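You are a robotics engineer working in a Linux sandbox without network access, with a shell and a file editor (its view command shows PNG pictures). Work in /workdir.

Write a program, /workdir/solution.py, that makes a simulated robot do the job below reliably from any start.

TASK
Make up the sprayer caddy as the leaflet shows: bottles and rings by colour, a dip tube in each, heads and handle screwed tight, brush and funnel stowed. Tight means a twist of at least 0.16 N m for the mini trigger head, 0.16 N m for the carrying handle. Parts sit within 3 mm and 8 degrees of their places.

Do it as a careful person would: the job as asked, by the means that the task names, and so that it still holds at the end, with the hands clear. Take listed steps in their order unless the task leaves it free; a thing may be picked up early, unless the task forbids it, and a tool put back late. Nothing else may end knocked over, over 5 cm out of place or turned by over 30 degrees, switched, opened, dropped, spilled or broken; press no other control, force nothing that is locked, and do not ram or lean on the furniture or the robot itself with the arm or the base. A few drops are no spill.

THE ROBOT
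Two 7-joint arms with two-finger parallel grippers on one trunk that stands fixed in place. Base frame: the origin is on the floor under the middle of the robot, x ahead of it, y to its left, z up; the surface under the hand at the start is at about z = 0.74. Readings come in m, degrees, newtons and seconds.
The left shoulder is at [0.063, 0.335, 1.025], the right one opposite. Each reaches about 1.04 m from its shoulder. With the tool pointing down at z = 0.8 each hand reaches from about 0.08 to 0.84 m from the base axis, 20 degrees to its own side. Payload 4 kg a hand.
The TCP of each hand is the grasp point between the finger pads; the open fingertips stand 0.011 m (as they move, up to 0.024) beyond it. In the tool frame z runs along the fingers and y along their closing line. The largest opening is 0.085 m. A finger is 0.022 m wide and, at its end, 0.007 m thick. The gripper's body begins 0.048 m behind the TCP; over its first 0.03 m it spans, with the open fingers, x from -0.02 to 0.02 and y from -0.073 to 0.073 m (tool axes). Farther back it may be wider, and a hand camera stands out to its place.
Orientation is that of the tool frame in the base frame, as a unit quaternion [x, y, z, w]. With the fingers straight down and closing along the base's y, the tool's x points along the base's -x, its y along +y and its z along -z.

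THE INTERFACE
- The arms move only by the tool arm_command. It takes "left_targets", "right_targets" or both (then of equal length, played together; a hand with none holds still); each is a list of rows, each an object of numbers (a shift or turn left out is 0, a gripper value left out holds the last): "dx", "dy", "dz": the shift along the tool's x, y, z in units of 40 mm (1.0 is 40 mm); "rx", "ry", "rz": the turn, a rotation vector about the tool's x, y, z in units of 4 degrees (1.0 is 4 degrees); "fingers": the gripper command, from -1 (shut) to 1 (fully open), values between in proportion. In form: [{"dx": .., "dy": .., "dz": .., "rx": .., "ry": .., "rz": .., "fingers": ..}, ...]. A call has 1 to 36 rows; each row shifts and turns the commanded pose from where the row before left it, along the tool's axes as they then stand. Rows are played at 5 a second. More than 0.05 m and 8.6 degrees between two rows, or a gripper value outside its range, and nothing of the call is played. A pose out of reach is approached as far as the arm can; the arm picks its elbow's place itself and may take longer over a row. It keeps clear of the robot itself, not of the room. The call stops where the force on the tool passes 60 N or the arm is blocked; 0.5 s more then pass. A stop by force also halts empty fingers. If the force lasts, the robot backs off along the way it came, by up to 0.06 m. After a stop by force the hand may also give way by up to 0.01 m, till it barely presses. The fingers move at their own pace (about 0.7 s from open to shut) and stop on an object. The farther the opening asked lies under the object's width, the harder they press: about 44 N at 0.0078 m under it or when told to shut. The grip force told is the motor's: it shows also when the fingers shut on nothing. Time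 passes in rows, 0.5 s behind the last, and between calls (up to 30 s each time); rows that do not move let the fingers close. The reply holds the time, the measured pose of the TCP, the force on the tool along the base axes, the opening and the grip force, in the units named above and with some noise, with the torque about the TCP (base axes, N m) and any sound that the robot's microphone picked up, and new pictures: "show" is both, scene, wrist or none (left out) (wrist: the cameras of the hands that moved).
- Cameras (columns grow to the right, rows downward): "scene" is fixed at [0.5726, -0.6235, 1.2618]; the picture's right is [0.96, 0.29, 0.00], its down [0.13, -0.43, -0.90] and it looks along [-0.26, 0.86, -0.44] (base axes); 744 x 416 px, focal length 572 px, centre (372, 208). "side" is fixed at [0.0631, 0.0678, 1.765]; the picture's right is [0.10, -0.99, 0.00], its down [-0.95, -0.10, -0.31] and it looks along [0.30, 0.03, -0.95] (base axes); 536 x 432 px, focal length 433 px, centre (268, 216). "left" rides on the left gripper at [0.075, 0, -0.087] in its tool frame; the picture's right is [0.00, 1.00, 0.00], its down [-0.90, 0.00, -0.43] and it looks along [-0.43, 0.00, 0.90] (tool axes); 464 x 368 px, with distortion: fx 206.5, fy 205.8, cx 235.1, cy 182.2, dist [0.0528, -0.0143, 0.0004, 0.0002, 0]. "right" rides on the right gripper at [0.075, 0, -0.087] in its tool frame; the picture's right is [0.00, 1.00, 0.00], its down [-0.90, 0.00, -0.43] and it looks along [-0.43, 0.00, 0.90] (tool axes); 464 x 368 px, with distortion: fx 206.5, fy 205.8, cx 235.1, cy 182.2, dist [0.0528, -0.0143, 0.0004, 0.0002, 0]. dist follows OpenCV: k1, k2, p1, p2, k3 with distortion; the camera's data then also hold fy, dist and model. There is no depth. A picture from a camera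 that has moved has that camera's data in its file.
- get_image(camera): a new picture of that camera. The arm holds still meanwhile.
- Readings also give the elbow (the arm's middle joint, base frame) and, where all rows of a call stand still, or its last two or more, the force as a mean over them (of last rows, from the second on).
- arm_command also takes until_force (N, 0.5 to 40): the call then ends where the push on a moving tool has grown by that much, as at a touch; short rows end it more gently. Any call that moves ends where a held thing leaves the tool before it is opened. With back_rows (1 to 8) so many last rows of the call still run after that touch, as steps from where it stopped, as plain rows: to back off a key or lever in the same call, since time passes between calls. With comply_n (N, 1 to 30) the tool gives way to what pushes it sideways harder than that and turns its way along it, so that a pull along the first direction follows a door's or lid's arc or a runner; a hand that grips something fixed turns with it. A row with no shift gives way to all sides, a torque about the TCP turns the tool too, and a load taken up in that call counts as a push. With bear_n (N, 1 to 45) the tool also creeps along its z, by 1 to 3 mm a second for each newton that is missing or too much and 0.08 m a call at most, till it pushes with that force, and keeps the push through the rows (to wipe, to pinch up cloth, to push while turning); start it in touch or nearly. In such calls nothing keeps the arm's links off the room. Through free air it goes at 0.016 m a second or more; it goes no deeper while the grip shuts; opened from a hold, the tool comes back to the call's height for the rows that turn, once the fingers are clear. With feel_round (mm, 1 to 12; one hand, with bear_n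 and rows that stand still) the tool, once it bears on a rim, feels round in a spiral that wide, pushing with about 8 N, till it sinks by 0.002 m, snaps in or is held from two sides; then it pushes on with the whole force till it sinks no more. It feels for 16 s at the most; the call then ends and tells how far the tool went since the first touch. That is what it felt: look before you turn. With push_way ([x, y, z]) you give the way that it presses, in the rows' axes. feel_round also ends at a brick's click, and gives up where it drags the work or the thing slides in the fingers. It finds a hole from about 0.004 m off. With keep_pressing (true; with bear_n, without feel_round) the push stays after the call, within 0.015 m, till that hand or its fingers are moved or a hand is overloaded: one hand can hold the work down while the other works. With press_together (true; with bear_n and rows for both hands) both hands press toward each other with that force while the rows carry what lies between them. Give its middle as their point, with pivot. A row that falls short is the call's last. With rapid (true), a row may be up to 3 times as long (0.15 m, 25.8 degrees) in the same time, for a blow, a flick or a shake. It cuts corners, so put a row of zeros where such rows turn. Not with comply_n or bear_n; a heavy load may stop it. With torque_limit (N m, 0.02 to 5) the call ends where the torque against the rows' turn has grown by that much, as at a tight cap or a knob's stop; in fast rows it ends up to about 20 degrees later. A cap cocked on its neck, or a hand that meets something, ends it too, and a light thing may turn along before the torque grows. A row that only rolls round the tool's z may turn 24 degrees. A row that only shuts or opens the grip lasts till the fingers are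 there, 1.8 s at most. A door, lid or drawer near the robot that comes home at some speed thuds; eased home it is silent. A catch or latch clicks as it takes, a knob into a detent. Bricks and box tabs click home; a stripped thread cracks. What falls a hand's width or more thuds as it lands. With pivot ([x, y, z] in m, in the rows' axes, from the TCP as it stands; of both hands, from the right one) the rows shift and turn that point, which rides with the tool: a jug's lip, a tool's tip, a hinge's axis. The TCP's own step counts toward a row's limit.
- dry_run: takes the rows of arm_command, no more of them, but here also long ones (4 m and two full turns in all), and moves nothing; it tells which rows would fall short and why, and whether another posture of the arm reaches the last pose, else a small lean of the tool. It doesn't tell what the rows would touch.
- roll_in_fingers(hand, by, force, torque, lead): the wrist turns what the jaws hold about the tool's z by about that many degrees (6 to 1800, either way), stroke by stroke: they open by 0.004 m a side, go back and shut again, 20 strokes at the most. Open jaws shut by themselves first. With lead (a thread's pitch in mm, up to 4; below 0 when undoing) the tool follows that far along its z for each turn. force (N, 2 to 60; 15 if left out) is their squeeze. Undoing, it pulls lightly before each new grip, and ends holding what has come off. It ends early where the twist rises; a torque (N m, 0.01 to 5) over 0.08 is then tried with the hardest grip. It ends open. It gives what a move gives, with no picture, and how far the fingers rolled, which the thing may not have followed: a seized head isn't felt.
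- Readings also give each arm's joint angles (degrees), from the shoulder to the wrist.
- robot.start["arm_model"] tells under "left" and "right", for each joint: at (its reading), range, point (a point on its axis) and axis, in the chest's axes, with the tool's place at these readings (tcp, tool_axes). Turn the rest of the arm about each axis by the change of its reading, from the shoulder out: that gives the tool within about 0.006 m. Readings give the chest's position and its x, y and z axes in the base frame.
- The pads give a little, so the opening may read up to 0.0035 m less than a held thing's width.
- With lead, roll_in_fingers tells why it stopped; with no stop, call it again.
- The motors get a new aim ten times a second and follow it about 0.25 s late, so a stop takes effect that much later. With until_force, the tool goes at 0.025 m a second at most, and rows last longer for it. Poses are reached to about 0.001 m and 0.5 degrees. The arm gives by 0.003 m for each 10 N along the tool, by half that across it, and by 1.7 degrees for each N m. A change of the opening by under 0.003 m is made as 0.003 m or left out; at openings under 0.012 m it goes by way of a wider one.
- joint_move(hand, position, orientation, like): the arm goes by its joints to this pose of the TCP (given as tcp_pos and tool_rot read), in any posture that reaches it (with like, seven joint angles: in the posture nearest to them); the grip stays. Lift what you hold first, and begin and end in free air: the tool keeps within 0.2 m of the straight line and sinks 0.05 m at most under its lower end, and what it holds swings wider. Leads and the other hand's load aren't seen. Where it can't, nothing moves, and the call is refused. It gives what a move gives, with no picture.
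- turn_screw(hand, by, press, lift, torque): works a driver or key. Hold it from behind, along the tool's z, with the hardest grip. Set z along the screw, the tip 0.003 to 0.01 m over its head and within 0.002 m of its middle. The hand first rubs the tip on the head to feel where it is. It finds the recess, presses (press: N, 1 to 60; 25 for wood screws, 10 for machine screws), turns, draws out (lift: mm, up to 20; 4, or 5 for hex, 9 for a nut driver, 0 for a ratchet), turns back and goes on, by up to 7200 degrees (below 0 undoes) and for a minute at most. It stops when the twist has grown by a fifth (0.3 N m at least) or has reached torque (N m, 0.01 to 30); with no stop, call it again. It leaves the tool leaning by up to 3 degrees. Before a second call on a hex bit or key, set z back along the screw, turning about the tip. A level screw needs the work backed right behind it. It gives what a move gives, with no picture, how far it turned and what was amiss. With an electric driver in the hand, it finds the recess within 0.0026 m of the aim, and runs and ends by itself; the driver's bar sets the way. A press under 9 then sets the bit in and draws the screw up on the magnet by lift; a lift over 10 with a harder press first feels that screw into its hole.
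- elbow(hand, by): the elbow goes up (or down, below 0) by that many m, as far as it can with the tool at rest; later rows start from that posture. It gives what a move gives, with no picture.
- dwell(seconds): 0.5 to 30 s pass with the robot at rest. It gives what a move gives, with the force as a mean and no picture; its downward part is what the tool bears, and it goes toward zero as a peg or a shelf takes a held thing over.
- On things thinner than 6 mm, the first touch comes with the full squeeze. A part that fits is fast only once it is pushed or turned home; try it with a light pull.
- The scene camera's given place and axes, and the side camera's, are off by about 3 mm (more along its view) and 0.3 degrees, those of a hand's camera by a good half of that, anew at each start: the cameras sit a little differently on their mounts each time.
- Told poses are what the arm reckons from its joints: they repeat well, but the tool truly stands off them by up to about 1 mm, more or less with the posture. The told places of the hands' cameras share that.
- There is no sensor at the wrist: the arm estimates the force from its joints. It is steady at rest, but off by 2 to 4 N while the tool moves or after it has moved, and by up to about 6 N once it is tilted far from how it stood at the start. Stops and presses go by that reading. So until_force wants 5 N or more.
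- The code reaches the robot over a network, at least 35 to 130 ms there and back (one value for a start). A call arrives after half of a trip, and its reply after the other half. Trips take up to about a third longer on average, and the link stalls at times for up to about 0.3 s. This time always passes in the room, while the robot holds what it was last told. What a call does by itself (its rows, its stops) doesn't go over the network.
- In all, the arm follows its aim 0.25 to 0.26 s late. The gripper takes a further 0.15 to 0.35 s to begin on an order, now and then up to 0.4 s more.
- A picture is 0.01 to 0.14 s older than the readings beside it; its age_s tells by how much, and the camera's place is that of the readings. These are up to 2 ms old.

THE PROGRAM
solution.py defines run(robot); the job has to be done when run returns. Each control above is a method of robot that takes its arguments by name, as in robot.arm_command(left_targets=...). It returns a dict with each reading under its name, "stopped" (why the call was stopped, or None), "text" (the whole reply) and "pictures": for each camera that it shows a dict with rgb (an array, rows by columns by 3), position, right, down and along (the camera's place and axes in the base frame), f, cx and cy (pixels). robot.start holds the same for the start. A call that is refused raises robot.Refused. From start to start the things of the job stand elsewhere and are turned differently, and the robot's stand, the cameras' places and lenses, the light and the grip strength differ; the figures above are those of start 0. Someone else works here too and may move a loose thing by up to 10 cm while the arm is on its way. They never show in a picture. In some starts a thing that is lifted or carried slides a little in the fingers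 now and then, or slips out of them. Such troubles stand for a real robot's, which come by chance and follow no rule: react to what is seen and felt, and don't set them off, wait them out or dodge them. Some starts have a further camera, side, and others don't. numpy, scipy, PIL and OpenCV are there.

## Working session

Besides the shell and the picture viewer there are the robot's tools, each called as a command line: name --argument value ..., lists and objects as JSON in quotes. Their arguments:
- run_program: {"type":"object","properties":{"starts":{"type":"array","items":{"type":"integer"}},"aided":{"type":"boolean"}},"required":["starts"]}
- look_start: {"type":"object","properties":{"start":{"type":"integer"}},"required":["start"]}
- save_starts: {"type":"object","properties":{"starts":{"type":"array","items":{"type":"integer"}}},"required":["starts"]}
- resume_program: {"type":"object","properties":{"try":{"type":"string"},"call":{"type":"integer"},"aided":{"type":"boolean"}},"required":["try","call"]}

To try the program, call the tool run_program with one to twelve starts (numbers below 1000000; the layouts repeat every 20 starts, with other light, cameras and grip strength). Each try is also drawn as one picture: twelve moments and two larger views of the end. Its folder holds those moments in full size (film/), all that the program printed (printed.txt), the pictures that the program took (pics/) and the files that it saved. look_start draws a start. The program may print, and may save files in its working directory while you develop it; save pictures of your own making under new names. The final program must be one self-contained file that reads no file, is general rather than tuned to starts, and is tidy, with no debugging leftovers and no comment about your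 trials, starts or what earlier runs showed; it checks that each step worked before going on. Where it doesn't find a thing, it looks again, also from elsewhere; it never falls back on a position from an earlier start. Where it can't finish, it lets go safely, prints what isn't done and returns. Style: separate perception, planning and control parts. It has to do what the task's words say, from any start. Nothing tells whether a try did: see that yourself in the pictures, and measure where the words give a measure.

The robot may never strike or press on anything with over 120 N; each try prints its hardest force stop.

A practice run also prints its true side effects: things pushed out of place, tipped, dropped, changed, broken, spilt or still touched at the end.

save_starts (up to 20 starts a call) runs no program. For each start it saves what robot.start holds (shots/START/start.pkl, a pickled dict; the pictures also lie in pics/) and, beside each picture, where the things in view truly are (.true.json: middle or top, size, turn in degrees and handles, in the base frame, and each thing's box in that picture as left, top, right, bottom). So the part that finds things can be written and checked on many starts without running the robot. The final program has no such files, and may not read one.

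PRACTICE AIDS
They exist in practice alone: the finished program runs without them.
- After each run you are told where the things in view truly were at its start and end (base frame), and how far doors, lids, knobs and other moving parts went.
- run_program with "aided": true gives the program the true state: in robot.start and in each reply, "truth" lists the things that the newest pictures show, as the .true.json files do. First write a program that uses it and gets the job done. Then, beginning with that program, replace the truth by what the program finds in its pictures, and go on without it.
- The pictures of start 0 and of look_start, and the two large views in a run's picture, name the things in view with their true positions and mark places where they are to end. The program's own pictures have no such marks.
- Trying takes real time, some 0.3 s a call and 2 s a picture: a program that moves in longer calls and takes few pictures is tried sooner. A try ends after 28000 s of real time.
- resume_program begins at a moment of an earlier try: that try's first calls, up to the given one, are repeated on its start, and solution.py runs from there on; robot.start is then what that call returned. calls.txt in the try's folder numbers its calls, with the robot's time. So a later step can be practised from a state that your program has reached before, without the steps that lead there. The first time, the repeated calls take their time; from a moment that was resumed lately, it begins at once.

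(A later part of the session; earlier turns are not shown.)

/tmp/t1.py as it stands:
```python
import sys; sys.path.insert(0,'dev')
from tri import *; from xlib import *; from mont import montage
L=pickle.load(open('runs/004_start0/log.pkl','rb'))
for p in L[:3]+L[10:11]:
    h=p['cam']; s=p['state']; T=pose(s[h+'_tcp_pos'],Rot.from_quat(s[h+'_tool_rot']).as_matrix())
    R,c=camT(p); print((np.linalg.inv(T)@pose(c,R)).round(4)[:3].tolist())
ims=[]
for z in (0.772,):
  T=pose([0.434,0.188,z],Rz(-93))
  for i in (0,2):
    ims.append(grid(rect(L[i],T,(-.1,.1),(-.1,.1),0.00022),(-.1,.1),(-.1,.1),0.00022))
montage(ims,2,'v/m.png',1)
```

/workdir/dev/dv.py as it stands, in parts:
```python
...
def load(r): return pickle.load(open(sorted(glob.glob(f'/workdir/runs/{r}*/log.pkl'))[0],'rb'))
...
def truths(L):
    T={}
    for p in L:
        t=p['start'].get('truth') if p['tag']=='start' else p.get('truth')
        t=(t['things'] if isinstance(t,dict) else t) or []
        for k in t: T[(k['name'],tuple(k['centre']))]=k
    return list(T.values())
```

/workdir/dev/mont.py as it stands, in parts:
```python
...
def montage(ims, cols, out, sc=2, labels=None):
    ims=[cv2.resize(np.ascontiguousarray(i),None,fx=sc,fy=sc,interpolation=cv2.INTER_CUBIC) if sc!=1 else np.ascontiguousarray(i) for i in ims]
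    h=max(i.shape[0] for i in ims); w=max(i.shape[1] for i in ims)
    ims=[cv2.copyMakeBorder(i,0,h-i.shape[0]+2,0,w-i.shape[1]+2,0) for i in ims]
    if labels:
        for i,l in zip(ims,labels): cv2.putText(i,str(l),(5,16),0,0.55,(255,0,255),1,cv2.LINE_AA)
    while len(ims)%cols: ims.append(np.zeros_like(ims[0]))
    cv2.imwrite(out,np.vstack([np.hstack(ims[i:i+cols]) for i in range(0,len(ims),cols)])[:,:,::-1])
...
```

```bash
cd /workdir; cat dev/pshapes.py dev/pgrip.py dev/dv.py dev/t1.py dev/xlib.py
```

```text
"""parametric copies of the shapes, for measuring them (development only)"""
COLOURS=dict(blue=(-50,50),red=(50,50),yellow=(-50,-50),green=(50,-50))
def p_caddy(half=88,corner=12,top=35,pocket=22,s0=75,s1=84,sl=20,hb=6.5,hf=5,yb=65,yf=65,stud=4,studtop=50):
    marks=[Solid(lathe((hb,top),(hb,top+.1),sides=16)+[0,yb,0],'dark'),Solid(lathe((hf,top),(hf,top+.1),sides=16)+[0,-yf,0],'dark')]
    for c,(x,y) in COLOURS.items():
        sx,sy=np.sign([x,y]); z=(top-.1,top+.1)
        marks+=[Solid(box((x-pocket,x+pocket),(y-pocket,y+pocket),z),'dark'),Solid(box((sx*s0,sx*s1),(y-sl,y+sl),z),c),Solid(box((x-sl,x+sl),(sy*s0,sy*s1),z),c)]
    return Shape([Solid(slab(half,half,corner,0,top)),Solid(lathe((stud,top),(stud,studtop),sides=12))],marks,8)
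def p_bottle(c='green',half=21,corner=4,h=72,sr=15,sh=78,neck=9.7,l0=35,l1=67,foot=1.5,bore=7.5,top=101):
    return Shape([Solid(np.vstack([slab(half-foot,half-foot,corner,0),slab(half,half,corner,foot,h),lathe((sr,sh))]),'white'),Solid(lathe((neck,sh),(neck,top)),'white')],
      [Solid(slab(half+.15,half+.15,corner,l0,l1),c),Solid(lathe((bore,top-.1),(bore,top+.1)))],8)
def p_ring(c='green',r=16.5,h=9,ri=10.75):
    return Shape([Solid(lathe((r,0),(r,h),sides=32),c)],[Solid(lathe((ri,-.1),(ri,.1),sides=32)),Solid(lathe((ri,h-.1),(ri,h+.1),sides=32))],3.5)
def p_tube(knob=6,fl=10,f0=84.5,f1=86,plug=6,p0=68,p1=72,tip=4.5,stem=2.1,filt=4.25,fh=10,top=98):
    return Shape([Solid(lathe((knob,f1),(knob,top)),'white'),Solid(lathe((fl,f0),(fl,f1)),'white'),Solid(lathe((tip,p0),(plug,p1),(plug,f0)),'white'),Solid(lathe((stem,fh),(stem,p0),sides=12),'white'),Solid(lathe((filt,0),(filt,fh),sides=16),'blue')],[],3.5)
def p_brush(r=6,h=64,rb=7.5,top=100):
    return Shape([Solid(lathe((r,0),(r,h)),'teal'),Solid(lathe((rb,h),(rb,top)),'white')],[],4.5)
def p_funnel(r=4.5,r0=4.5,h=32.5,c=55.5,R=22,Ri=20.5,top=64):
    return Shape([Solid(lathe((r0,0),(r,h),sides=16),'orange'),Solid(lathe((r,h),(R,c),(R,top),sides=32),'orange')],[Solid(lathe((Ri,top-.1),(Ri,top+.1),sides=32),'orange')],5)
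def p_head(cr=13.5,ch=13,nr=11.7,nh=26,bore=11,rad=2.5,ax=-9,az=28.5,bx=-12,bz=35,tx=-4,tz=43.5,fx=23.5,fz1=41,fz0=35,ux=9,uz=28.5,wb=7,wt=6.5,wf=4.5,n0=26,n1=35.5,nz=38,nzr=5.2,t0x=18,t0z=29,t1x=24.5,t1z=32,t2x=31,t2z=10,t3x=27,t3z=9,tw=4.3):
    body=rounded(mirrored((ax,wb,az),(bx,wb,bz),(tx,wt,tz),(fx,wf,fz1),(fx,wf,fz0),(ux,wb,uz)),rad)
    return Shape([Solid(lathe((cr,0),(cr,ch)),'white'),Solid(lathe((nr,ch),(nr,nh)),'white'),Solid(body,'white'),
      Solid(lathe((nzr,n0-1),(nzr,n1-1),(nzr-1,n1),sides=16)[:,[2,1,0]]+[0,0,nz],'black'),Solid(mirrored((t0x,tw,t0z),(t1x,tw,t1z),(t2x,tw,t2z),(t3x,tw,t3z)),'black')],[Solid(lathe((bore,-.1),(bore,.1)))],4.5)
def p_handle(R=19,h=6,b0=10,b1=8,bh=30,r=8,top=150,bl=30,bw=7,bt=18,rad=4,hole=4.5):
    return Shape([Solid(lathe((R,0),(R,h),sides=32),'black'),Solid(lathe((b0,h),(b1,bh)),'black'),Solid(lathe((r,bh),(r,top-bt+1)),'black'),
      Solid(rounded(box((rad-bl,bl-rad),(rad-bw,bw-rad),(top-bt+rad,top-rad)),rad),'black')],[Solid(lathe((hole,-.1),(hole,.1),sides=16))],6)
def p_rack(x0=-25,x1=71,x2=221,hw=24,low=36,top=95,th=8,base=8,bw=32,b0=-25,b1=221,post=6):
    y=(-hw,hw)
    return Shape([Solid(box((b0,b1),(-bw,bw),(0,base)),'wood'),Solid(box((x0,x1),y,(base,low)),'wood'),Solid(box((x1,x2),y,(top-th,top)),'wood'),Solid(box((x1,x1+post),y,(base,top-th)),'wood'),Solid(box((x2-post,x2),y,(base,top-th)),'wood')],[Solid(lathe((5,low-.1),(5,low+.1),sides=12),'dark')],14)
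def p_board(hl=119.5,hw=25,h=10,pr=8.7,ph=22,pitch=63):
    return Shape([Solid(box((-hl,hl),(-hw,hw),(0,h)),'wood')]+[Solid(lathe((pr,h),(pr,ph),sides=16)+[k*pitch,0,0],'wood') for k in(-1.5,-.5,.5,1.5)],[],12)
def tipmm(w): return 11+np.sqrt(57.5**2-(37-(85.4-w)/2)**2)-44
def p_fingers(w,px=11,pt=7.5,cr=3,bx=8,b0=6.5,b1=11,bt=13.5,dy=0,dz=0):
    S=[]; t=tipmm(w)+dz; y=w/2+dy
    for s in(1,-1):
        pad=np.array([(sx*x,yy,z) for sx in(1,-1) for yy in(y,y+pt) for x,z in((px,t-37.5),(px,t-cr),(px-cr*.3,t-cr*.3),(px-cr,t))])
        back=np.array([(sx*bx,yy,z) for sx in(1,-1) for yy,z in((y+pt,t-b0),(y+bt,t-b1),(y+bt,t-37.5),(y+pt,t-37.5))])
        S+=[Solid(pad*[1,s,1],'dark'),Solid(back*[1,s,1],'dark')]
    return Shape(S)
@lru_cache(maxsize=None)
def gripper_shape(opening):
    w=opening/MM; t=tipmm(w); y=w/2
    a=0.8*(1-w/85.4); knee=np.array([30.6+31.5*np.cos(a)+4.1*np.sin(a),-83.5+31.5*np.sin(a)-4.1*np.cos(a)])
    def link(p,q,r,hx): return np.array([(x,c[0]+r*np.cos(k),c[1]+r*np.sin(k)) for x in(-hx,hx) for c in(p,q) for k in np.arange(8)*np.pi/4])
    side=[box((-11,11),(y,y+7.5),(t-37.5,t)),box((-8,8),(y+7.5,y+13.5),(t-44,t-6.5)),link((y+9,t-44.5),(y+25.5,t-51),7,13.5),link((y+25.5,t-51),knee,7,7),link((30.6,-83.5),knee,8,8),link((13.2,-77.5),(y+7.5,t-44.5),6,19.5)]
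    S=[Solid(p*[1,s,1],'black') for p in side for s in(1,-1)]
    S+=[Solid(np.vstack([box((-18,18),(-20,20),[-49]),box((-30,30),(-42,42),(-75,-100))]),'black'),Solid(lathe((41,-100),(41,-160),sides=12),'black'),Solid(box((-55,-30),(-16,16),(-83,-127)),'black'),
        Solid(mirrored((66,14,-92),(84,14,-83),(98,14,-110),(81,14,-121),(40,8,-125)),'black'),Solid(box((40,92),(-46,46),(-125,-180)),'black')]
    return Shape(S)
"""development helpers for perception"""
import sys,pickle,glob,time,os
sys.path.insert(0,'/workdir/dev')
for f in ('src/a_geometry.py','src/b_solids.py','dev/pshapes.py','dev/pgrip.py','src/c_vision.py'): exec(compile(open('/workdir/'+f).read(),'/workdir/'+f,'exec'))
from mont import montage
np.set_printoptions(precision=3,suppress=True,linewidth=170)
def load(r): return pickle.load(open(sorted(glob.glob(f'/workdir/runs/{r}*/log.pkl'))[0],'rb'))
def mkview(p,mount=None):
    st=p['state']; tools={h:pose(st[h+'_tcp_pos'],Rotation.from_quat(st[h+'_tool_rot']).as_matrix()) for h in('left','right')}
    return View(p,np.eye(4) if mount is None else mount,p['cam'] if p['cam'] in tools else None,tools,{h:st[h+'_opening'] for h in tools})
def overlay(view,things,others=(),sc=3,around=None,half=None,size=None):
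    im=cv2.resize(view.rgb,None,fx=sc,fy=sc,interpolation=cv2.INTER_CUBIC); allp=[]
    for t in things:
        _,px,_,_,_=visible_edges(view,t,list(things)+list(others),step=1.5); allp.append(px)
        for u in px: cv2.circle(im,tuple(np.round(((u+.5)*sc-.5)*16).astype(int)),10,(255,0,255),-1,cv2.LINE_AA,4)
    if around is not None:
        c,d=view.project(np.array(around)); r=half*view.focal[0]/d*sc; c=(c+.5)*sc-.5; k=size/(2*r)
        im=cv2.warpAffine(im,np.array([[k,0,size/2-k*c[0]],[0,k,size/2-k*c[1]]]),(size,size),flags=cv2.INTER_AREA if k<1 else cv2.INTER_LINEAR)
    return im
def closeup(view,thing,others=(),size=300,pad=1.15):
    c=carry(view.placed(thing),thing.shape.centre); half=thing.shape.radius*pad
    d=view.project(c)[1]; sc=max(1,min(8,int(np.ceil(size/(2*half*view.focal[0]/max(d,.02))))))
    return overlay(view,[thing],others,sc,c,half,size)
def truths(L):
    T={}
    for p in L:
        t=p['start'].get('truth') if p['tag']=='start' else p.get('truth')
        t=(t['things'] if isinstance(t,dict) else t) or []
        for k in t: T[(k['name'],tuple(k['centre']))]=k
    return list(T.values())
from dv import *
ims=[]
for s in (0,5,8):
    L=load(f'016_start{s}')
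    for i in (3,4,7,14):
        v=mkview(L[i]); h=v.hand
        th=Thing('fingers',p_fingers(v.openings[h]/MM),np.eye(4),hand=h)
        u=Unknown(th,2.0,0.17,pivot=[0.075,0,-0.087]); t=time.time()
        fit_edges([u],[v],blurs=(4,3,2,1.3,.9,.7))
        print(s,i,h,v.openings[h],th.pose[:3,3]/MM,round(u.support,2),u.seen,round(time.time()-t,2),v.table_colour)
        im=overlay(v,[th],sc=3); ims.append(im[570:900,350:1050] if i<7 else im[570:900,450:950])
montage(ims[4:12:1][:2]+ims[8:10]+[ims[6],ims[7]],2,'/workdir/v/m.png',1.3)
import pickle, time, os
np.set_printoptions(precision=4,suppress=True,linewidth=160)
CAM=pose([0.075,0,-0.087],orthonormal(np.array([[0,1,0],[-0.903,0,-0.4297],[-0.4297,0,0.903]]).T))
def tip(w): return 0.011+np.sqrt(0.0575**2-(0.037-(0.0854-w)/2)**2)-0.044
def down(yaw): return turn(Z,yaw)@DOWN
OTHER={'left':'right','right':'left'}
class Ex:
    def __init__(s,robot):
        s.r=robot; s.last=robot.start; s.log=[]
        st=robot.start
        if 'arm_model' not in st: st=pickle.load(open('/workdir/shots/0/start.pkl','rb'))
        s.arm={h:Arm(st['arm_model'][h],st) for h in OTHER}
        if 'left_tcp_pos' not in s.last: s.last=robot.dwell(seconds=0.5)
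        s.aim={h:s.T(h) for h in OTHER}
    def T(s,h): return pose(s.last[h+'_tcp_pos'],Rotation.from_quat(s.last[h+'_tool_rot']).as_matrix())
    def q(s,h): return np.array(s.last[h+'_joint angles'])
    def rows(s,A,B,step=0.04,deg=8.):
        rv=rotation_vector(A[:3,:3].T@B[:3,:3]); d=B[:3,3]-A[:3,3]
        n=int(max(1,np.ceil(np.linalg.norm(d)/step),np.ceil(np.degrees(np.linalg.norm(rv))/deg)))
        out=[];R=A[:3,:3]
        for i in range(n):
            t=R.T@d/n/0.04; w=np.degrees(rv)/n/4
            out.append(dict(dx=float(t[0]),dy=float(t[1]),dz=float(t[2]),rx=float(w[0]),ry=float(w[1]),rz=float(w[2])))
            R=R@Rotation.from_rotvec(rv/n).as_matrix()
        return out
    def cmd(s,h,rows,**k):
        for i in range(0,len(rows),36):
            s.last=s.r.arm_command(**{h+'_targets':rows[i:i+36]},**k)
            if s.last['stopped']: print('STOP',s.last['stopped']); break
        s.extra()
        return s.last
    def extra(s):
        for l in s.last['text'].split('\n'):
            if not any(l.startswith(p) for p in('left_','right_','chest','time_s')) and 'joints allow' not in l and 'stops so far' not in l and 'hardest press of' not in l and not l.startswith('stopped in'): print('   |',l[:400])
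    def rep(s,h,B=None):
        T=s.T(h); B=T if B is None else B
        print(h,'t',s.last['time_s'],T[:3,3],'err',((T[:3,3]-B[:3,3])*1000).round(1),turn_between(T,B).round(2),'F',s.last[h+'_force'],'M',s.last[h+'_torque'],'w',s.last[h+'_opening'],s.last[h+'_grasp_force'])
    def move(s,h,B,step=0.04,deg=8.,still=2,**k):
        s.cmd(h,s.rows(s.aim[h],B,step,deg)+[{'dx':0.}]*still,**k); s.rep(h,B); s.aim[h]=s.T(h) if s.last['stopped'] or gap(s.T(h),B)>0.004 else B
        return s.last
    def go(s,h,B):
        q,m=s.arm[h].solve(B)
        if m[0]<-8: print('unreachable',h,q,m); return False
        A=s.aim[h]; q0=s.q(h)
        for long in (0,1,2):
            if long==0: path=[blend(A,B,k/12) for k in range(1,13)]
            else:
                roll=q[0][6]-q0[6]; roll*=1 if h=='left' else -1
                B0=B@pose(rotation=turn(Z,-roll))
                path=[blend(A,B0,k/24)@pose(rotation=turn(Z,roll*k/24)) for k in range(1,25)]
                if long==2:
                    F=s.arm[h].forward(q0+(q[0]-q0)*np.linspace(0,1,25)[1:,None])[0]; path=list(F[:-1])+[B]
            f=s.arm[h].follow(q0,path)
            if f is not None and s.arm[h].margin(f[3:]).min()>-6 and abs(f[-1]-q[0]).max()<60:
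                if long==0: s.move(h,B); return True
                rows=[]
                for P in path: rows+=s.rows(A,P); A=P
                s.cmd(h,rows+[{'dx':0.}]*2); s.rep(h,B); s.aim[h]=s.T(h) if s.last['stopped'] or gap(s.T(h),B)>0.004 else B; return True
        try:
            s.last=s.r.joint_move(hand=h,position=B[:3,3].tolist(),orientation=Rotation.from_matrix(B[:3,:3]).as_quat().tolist(),like=q[0].tolist())
        except s.r.Refused as e:
            print('refused',e); return False
        print('jm',q[0].round(),s.q(h)); s.rep(h,B); s.aim[h]=B; return True
    def grip(s,h,w):
        s.cmd(h,[dict(fingers=float(np.clip(w/0.085*2-1,-1,1)))])
        print('grip',h,w,s.last[h+'_opening'],s.last[h+'_grasp_force'],s.last['time_s'])
        return s.last[h+'_opening']
    def pic(s,c,tag=''):
        r=s.r.get_image(camera=c)
        p=dict(r['pictures'][c]); p['tag']=tag; p['cam']=c; p['truth']=r.get('truth'); p['state']={k:v for k,v in s.last.items() if k not in('pictures','truth')}
        s.log.append(p); print('pic',len(s.log)-1,c,tag)
        return r
    def save(s,n='log.pkl'): pickle.dump(s.log,open(n,'wb'))
    def truth(s,name,near=None,cam='scene'):
        r=s.r.get_image(camera=cam); t=r['truth']; t=t['things'] if isinstance(t,dict) else t
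        c=[k for k in t if name in k['name']]
        if near is not None: c.sort(key=lambda k:np.linalg.norm(np.array(k['centre'])[:len(near)]-near))
        s.things=t
        if c: print('truth',c[0]['name'],c[0]['centre'],c[0]['yaw'],c[0]['tilt'],c[0]['foot_top_z'])
        else: print('truth: no',name)
        return c[0] if c else None
    def look(x,h,target,dist,az,el,tag,roll=0):
        d=turn(Z,az)@np.array([np.cos(np.radians(el)),0,-np.sin(np.radians(el))])
        right=turn(Z,az)@-Y; dn=np.cross(d,right)
        C=pose(np.array(target)-dist*d,np.array([right,dn,d]).T@turn(Z,roll)@turn(X,-10))
        if x.go(h,C@invert(CAM)): x.pic(h,tag)
def run(robot):
    x=Ex(robot)
    try: main(x,robot)
    finally: x.save()
def view(x,h,target,dist,azs,els,zmin=0.87,rolls=range(-90,91,30)):
    G=[]
    for az in azs:
      for el in els:
        d=turn(Z,az)@np.array([np.cos(np.radians(el)),0,-np.sin(np.radians(el))])
        right=turn(Z,az)@-Y; dn=np.cross(d,right)
        for roll in rolls:
          for pitch in (-5,-15,-25):
            C=pose(np.array(target)-dist*d,np.array([right,dn,d]).T@turn(Z,roll)@turn(X,pitch)); G.append((C@invert(CAM),el,roll,pitch))
    Ts=np.array([g[0] for g in G]); q,m=x.arm[h].solve(Ts)
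    pts=np.array([[0,0.06,0.012],[0,-0.06,0.012],[0,0.075,-0.04],[0,-0.075,-0.04],[-0.06,0,-0.12],[0.1,0,-0.11],[0.09,0.046,-0.18],[0.09,-0.046,-0.18],[-0.05,0,-0.3]])
    W=np.einsum('nij,kj->nki',Ts[:,:3,:3],pts)+Ts[:,None,:3,3]
    low=W[...,2].min(1); near=np.linalg.norm(W[...,:2]-np.array(target)[:2],axis=2).min(1)
    sc=np.minimum(m,15)-0.5*np.array([g[1] for g in G])-0.03*np.abs([g[2] for g in G])-1000*(low<zmin)-1000*(m<3)-1000*(near<0.085)
    i=np.argmax(sc); print('view',G[i][1:],m[i],low[i],near[i],q[i].round())
    return x.go(h,Ts[i]) if sc[i]>-500 else False
```

```bash
cd /workdir; cat dev/mont.py dev/x7.py; ls runs; ls runs/016_start0; cat > dev/t0.py <<'E'
from dv import *
L=load('016_start0')
for i,p in enumerate(L):
    if i: print(i,p['tag'],p['cam'],p['rgb'].shape,{k:v for k,v in p.items() if k not in('rgb','truth','state','tag','cam')} if i in(1,20) else '')
for t in truths(L): print(t)
montage([L[i]['rgb'] for i in (1,2,3,4,5,6,9,10,11,12,13,16)],4,'/workdir/v/m.png',1)
E
cd dev; python t0.py
```

```text
import sys, pickle, cv2, numpy as np
def montage(ims, cols, out, sc=2, labels=None):
    ims=[cv2.resize(np.ascontiguousarray(i),None,fx=sc,fy=sc,interpolation=cv2.INTER_CUBIC) if sc!=1 else np.ascontiguousarray(i) for i in ims]
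    h=max(i.shape[0] for i in ims); w=max(i.shape[1] for i in ims)
    ims=[cv2.copyMakeBorder(i,0,h-i.shape[0]+2,0,w-i.shape[1]+2,0) for i in ims]
    if labels:
        for i,l in zip(ims,labels): cv2.putText(i,str(l),(5,16),0,0.55,(255,0,255),1,cv2.LINE_AA)
    while len(ims)%cols: ims.append(np.zeros_like(ims[0]))
    cv2.imwrite(out,np.vstack([np.hstack(ims[i:i+cols]) for i in range(0,len(ims),cols)])[:,:,::-1])
if __name__=='__main__':
    L=pickle.load(open(sys.argv[1],'rb')); idx=eval(sys.argv[2]); 
    montage([L[i]['rgb'] for i in idx],int(sys.argv[3]),'/workdir/v/m.png',float(sys.argv[4]),[f"{i} {L[i]['tag']}" for i in idx])
def main(x,robot):
    import sys; sys.stdout=open('out.txt','w',buffering=1)
    t=robot.start['truth']; t=t['things'] if isinstance(t,dict) else t
    def tool(px,py,pz,pitch=0): return pose([px,py,pz],turn(Y,-pitch)@down(180))
    x.log.append(dict(tag='start',start={k:v for k,v in robot.start.items()}))
    x.go('right',tool(0.375,-0.22,1.02)); x.go('left',tool(0.375,0.42,1.02))
    for h in OTHER:
        x.last=robot.elbow(hand=h,by=0.3); print(x.q(h),x.last['time_s']); x.extra()
    x.pic('left','survey'); x.pic('right','survey')
    x.go('left',tool(0.49,0.42,1.0,25)); x.pic('left','survey')
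    x.go('right',tool(0.51,-0.22,1.0,25)); x.pic('right','survey')
    x.go('left',tool(0.49,0.2,1.0,25)); x.pic('left','survey')
    x.go('left',tool(0.375,0.2,1.02)); x.pic('left','survey')
    x.grip('left',0.04); x.pic('left','fingers'); x.grip('left',0.015); x.pic('left','fingers'); x.grip('left',0.085)
    cs=[k for k in t if 'caddy' in k['name']]; c=cs[0]['centre'] if cs else [0.5,0.15]
    x.go('left',tool(c[0]-0.04,c[1],0.885)); x.pic('left','close')
    x.go('left',tool(0.34,0.25,0.885)); x.pic('left','close')
    x.go('left',tool(0.52,0.42,0.885)); x.pic('left','close')
    x.go('left',tool(0.40,0.42,1.02))
    x.go('right',tool(0.51,-0.02,1.0,25)); x.pic('right','survey')
    x.go('right',tool(0.375,-0.02,1.02)); x.pic('right','survey')
    x.grip('right',0.04); x.pic('right','fingers'); x.grip('right',0.015); x.pic('right','fingers'); x.grip('right',0.085)
    for dx in (-0.16,-0.04,0.07):
        x.go('right',tool(c[0]+dx,c[1]-0.19,0.885)); x.pic('right','close')
    x.go('right',tool(c[0]-0.1,c[1]-0.33,0.9)); x.pic('right','close')
    x.pic('scene','end')
002_start3
003_start0
004_start0
005_start0
006_start0
007_start0
008_start0
009_start0
010_start0
011_start0
012_start0
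013_start0
014_start0
015_start1
015_start2
015_start3
015_start4
015_start5
015_start6
016_start0
016_start1
016_start2
016_start3
016_start4
016_start5
016_start6
016_start7
016_start8
016_start9
calls.txt
film
film.png
log.pkl
out.txt
pics
printed.txt
solution.py
1 survey left (368, 464, 3) {'position': array([0.449, 0.42 , 1.108]), 'right': array([-0.002, -1.   ,  0.001]), 'down': array([-0.902,  0.002,  0.431]), 'along': array([-0.431,  0.   , -0.902]), 'f': 206.5, 'cx': 235.1, 'cy': 182.2, 'fy': 205.8, 'dist': array([ 0.053, -0.014,  0.   ,  0.   ,  0.   ]), 'model': 'radial', 'age_s': 0.089}
2 survey right (368, 464, 3) 
3 survey left (368, 464, 3) 
4 survey right (368, 464, 3) 
5 survey left (368, 464, 3) 
6 survey left (368, 464, 3) 
7 fingers left (368, 464, 3) 
8 fingers left (368, 464, 3) 
9 close left (368, 464, 3) 
10 close left (368, 464, 3) 
11 close left (368, 464, 3) 
12 survey right (368, 464, 3) 
13 survey right (368, 464, 3) 
14 fingers right (368, 464, 3) 
15 fingers right (368, 464, 3) 
16 close right (368, 464, 3) 
17 close right (368, 464, 3) 
18 close right (368, 464, 3) 
19 close right (368, 464, 3) 
20 end scene (416, 744, 3) {'position': array([ 0.573, -0.624,  1.262]), 'right': array([0.957, 0.29 , 0.   ]), 'down': array([ 0.129, -0.426, -0.896]), 'along': array([-0.26 ,  0.857, -0.445]), 'f': 571.5, 'cx': 372.0, 'cy': 208.0, 'age_s': 0.105}
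{'name': 'sprayer caddy', 'centre': [0.434, 0.188, 0.765], 'size': [0.176, 0.176, 0.05], 'yaw': -93.0, 'tilt': 0, 'foot_top_z': [0.74, 0.79]}
{'name': 'blue square bottle', 'centre': [0.281, 0.458, 0.79], 'size': [0.042, 0.042, 0.101], 'yaw': 3.0, 'tilt': 0, 'foot_top_z': [0.74, 0.841]}
{'name': 'blue neck ring', 'centre': [0.299, 0.25, 0.744], 'size': [0.033, 0.033, 0.009], 'yaw': 65.0, 'tilt': 0, 'foot_top_z': [0.74, 0.749]}
{'name': 'dip tube', 'centre': [0.505, -0.152, 0.799], 'size': [0.02, 0.02, 0.098], 'yaw': 85.0, 'tilt': 0, 'foot_top_z': [0.75, 0.848]}
{'name': 'red square bottle', 'centre': [0.335, 0.344, 0.79], 'size': [0.042, 0.042, 0.101], 'yaw': -74.0, 'tilt': 0, 'foot_top_z': [0.74, 0.841]}
{'name': 'red neck ring', 'centre': [0.246, 0.369, 0.744], 'size': [0.033, 0.033, 0.009], 'yaw': 121.0, 'tilt': 0, 'foot_top_z': [0.74, 0.749]}
{'name': 'dip tube', 'centre': [0.469, -0.149, 0.799], 'size': [0.02, 0.02, 0.098], 'yaw': 85.0, 'tilt': 0, 'foot_top_z': [0.75, 0.848]}
{'name': 'yellow square bottle', 'centre': [0.456, 0.36, 0.79], 'size': [0.042, 0.042, 0.101], 'yaw': -153.0, 'tilt': 0, 'foot_top_z': [0.74, 0.841]}
{'name': 'yellow neck ring', 'centre': [0.251, 0.103, 0.744], 'size': [0.033, 0.033, 0.009], 'yaw': 88.0, 'tilt': 0, 'foot_top_z': [0.74, 0.749]}
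{'name': 'dip tube', 'centre': [0.433, -0.146, 0.799], 'size': [0.02, 0.02, 0.098], 'yaw': 85.0, 'tilt': 0, 'foot_top_z': [0.75, 0.848]}
{'name': 'green square bottle', 'centre': [0.358, 0.409, 0.79], 'size': [0.042, 0.042, 0.101], 'yaw': 90.0, 'tilt': 0, 'foot_top_z': [0.74, 0.841]}
{'name': 'green neck ring', 'centre': [0.249, 0.161, 0.744], 'size': [0.033, 0.033, 0.009], 'yaw': 91.0, 'tilt': 0, 'foot_top_z': [0.74, 0.749]}
{'name': 'dip tube', 'centre': [0.397, -0.143, 0.799], 'size': [0.02, 0.02, 0.098], 'yaw': 85.0, 'tilt': 0, 'foot_top_z': [0.75, 0.848]}
{'name': 'neck brush', 'centre': [0.357, -0.14, 0.798], 'size': [0.015, 0.015, 0.1], 'yaw': 85.0, 'tilt': 0, 'foot_top_z': [0.748, 0.848]}
{'name': 'mini funnel', 'centre': [0.307, -0.136, 0.78], 'size': [0.044, 0.042, 0.064], 'yaw': 85.0, 'tilt': 0, 'foot_top_z': [0.748, 0.812]}
{'name': 'mini trigger head', 'centre': [0.484, 0.002, 0.758], 'size': [0.05, 0.027, 0.046], 'yaw': 165.0, 'tilt': 103, 'foot_top_z': [0.732, 0.785]}
```

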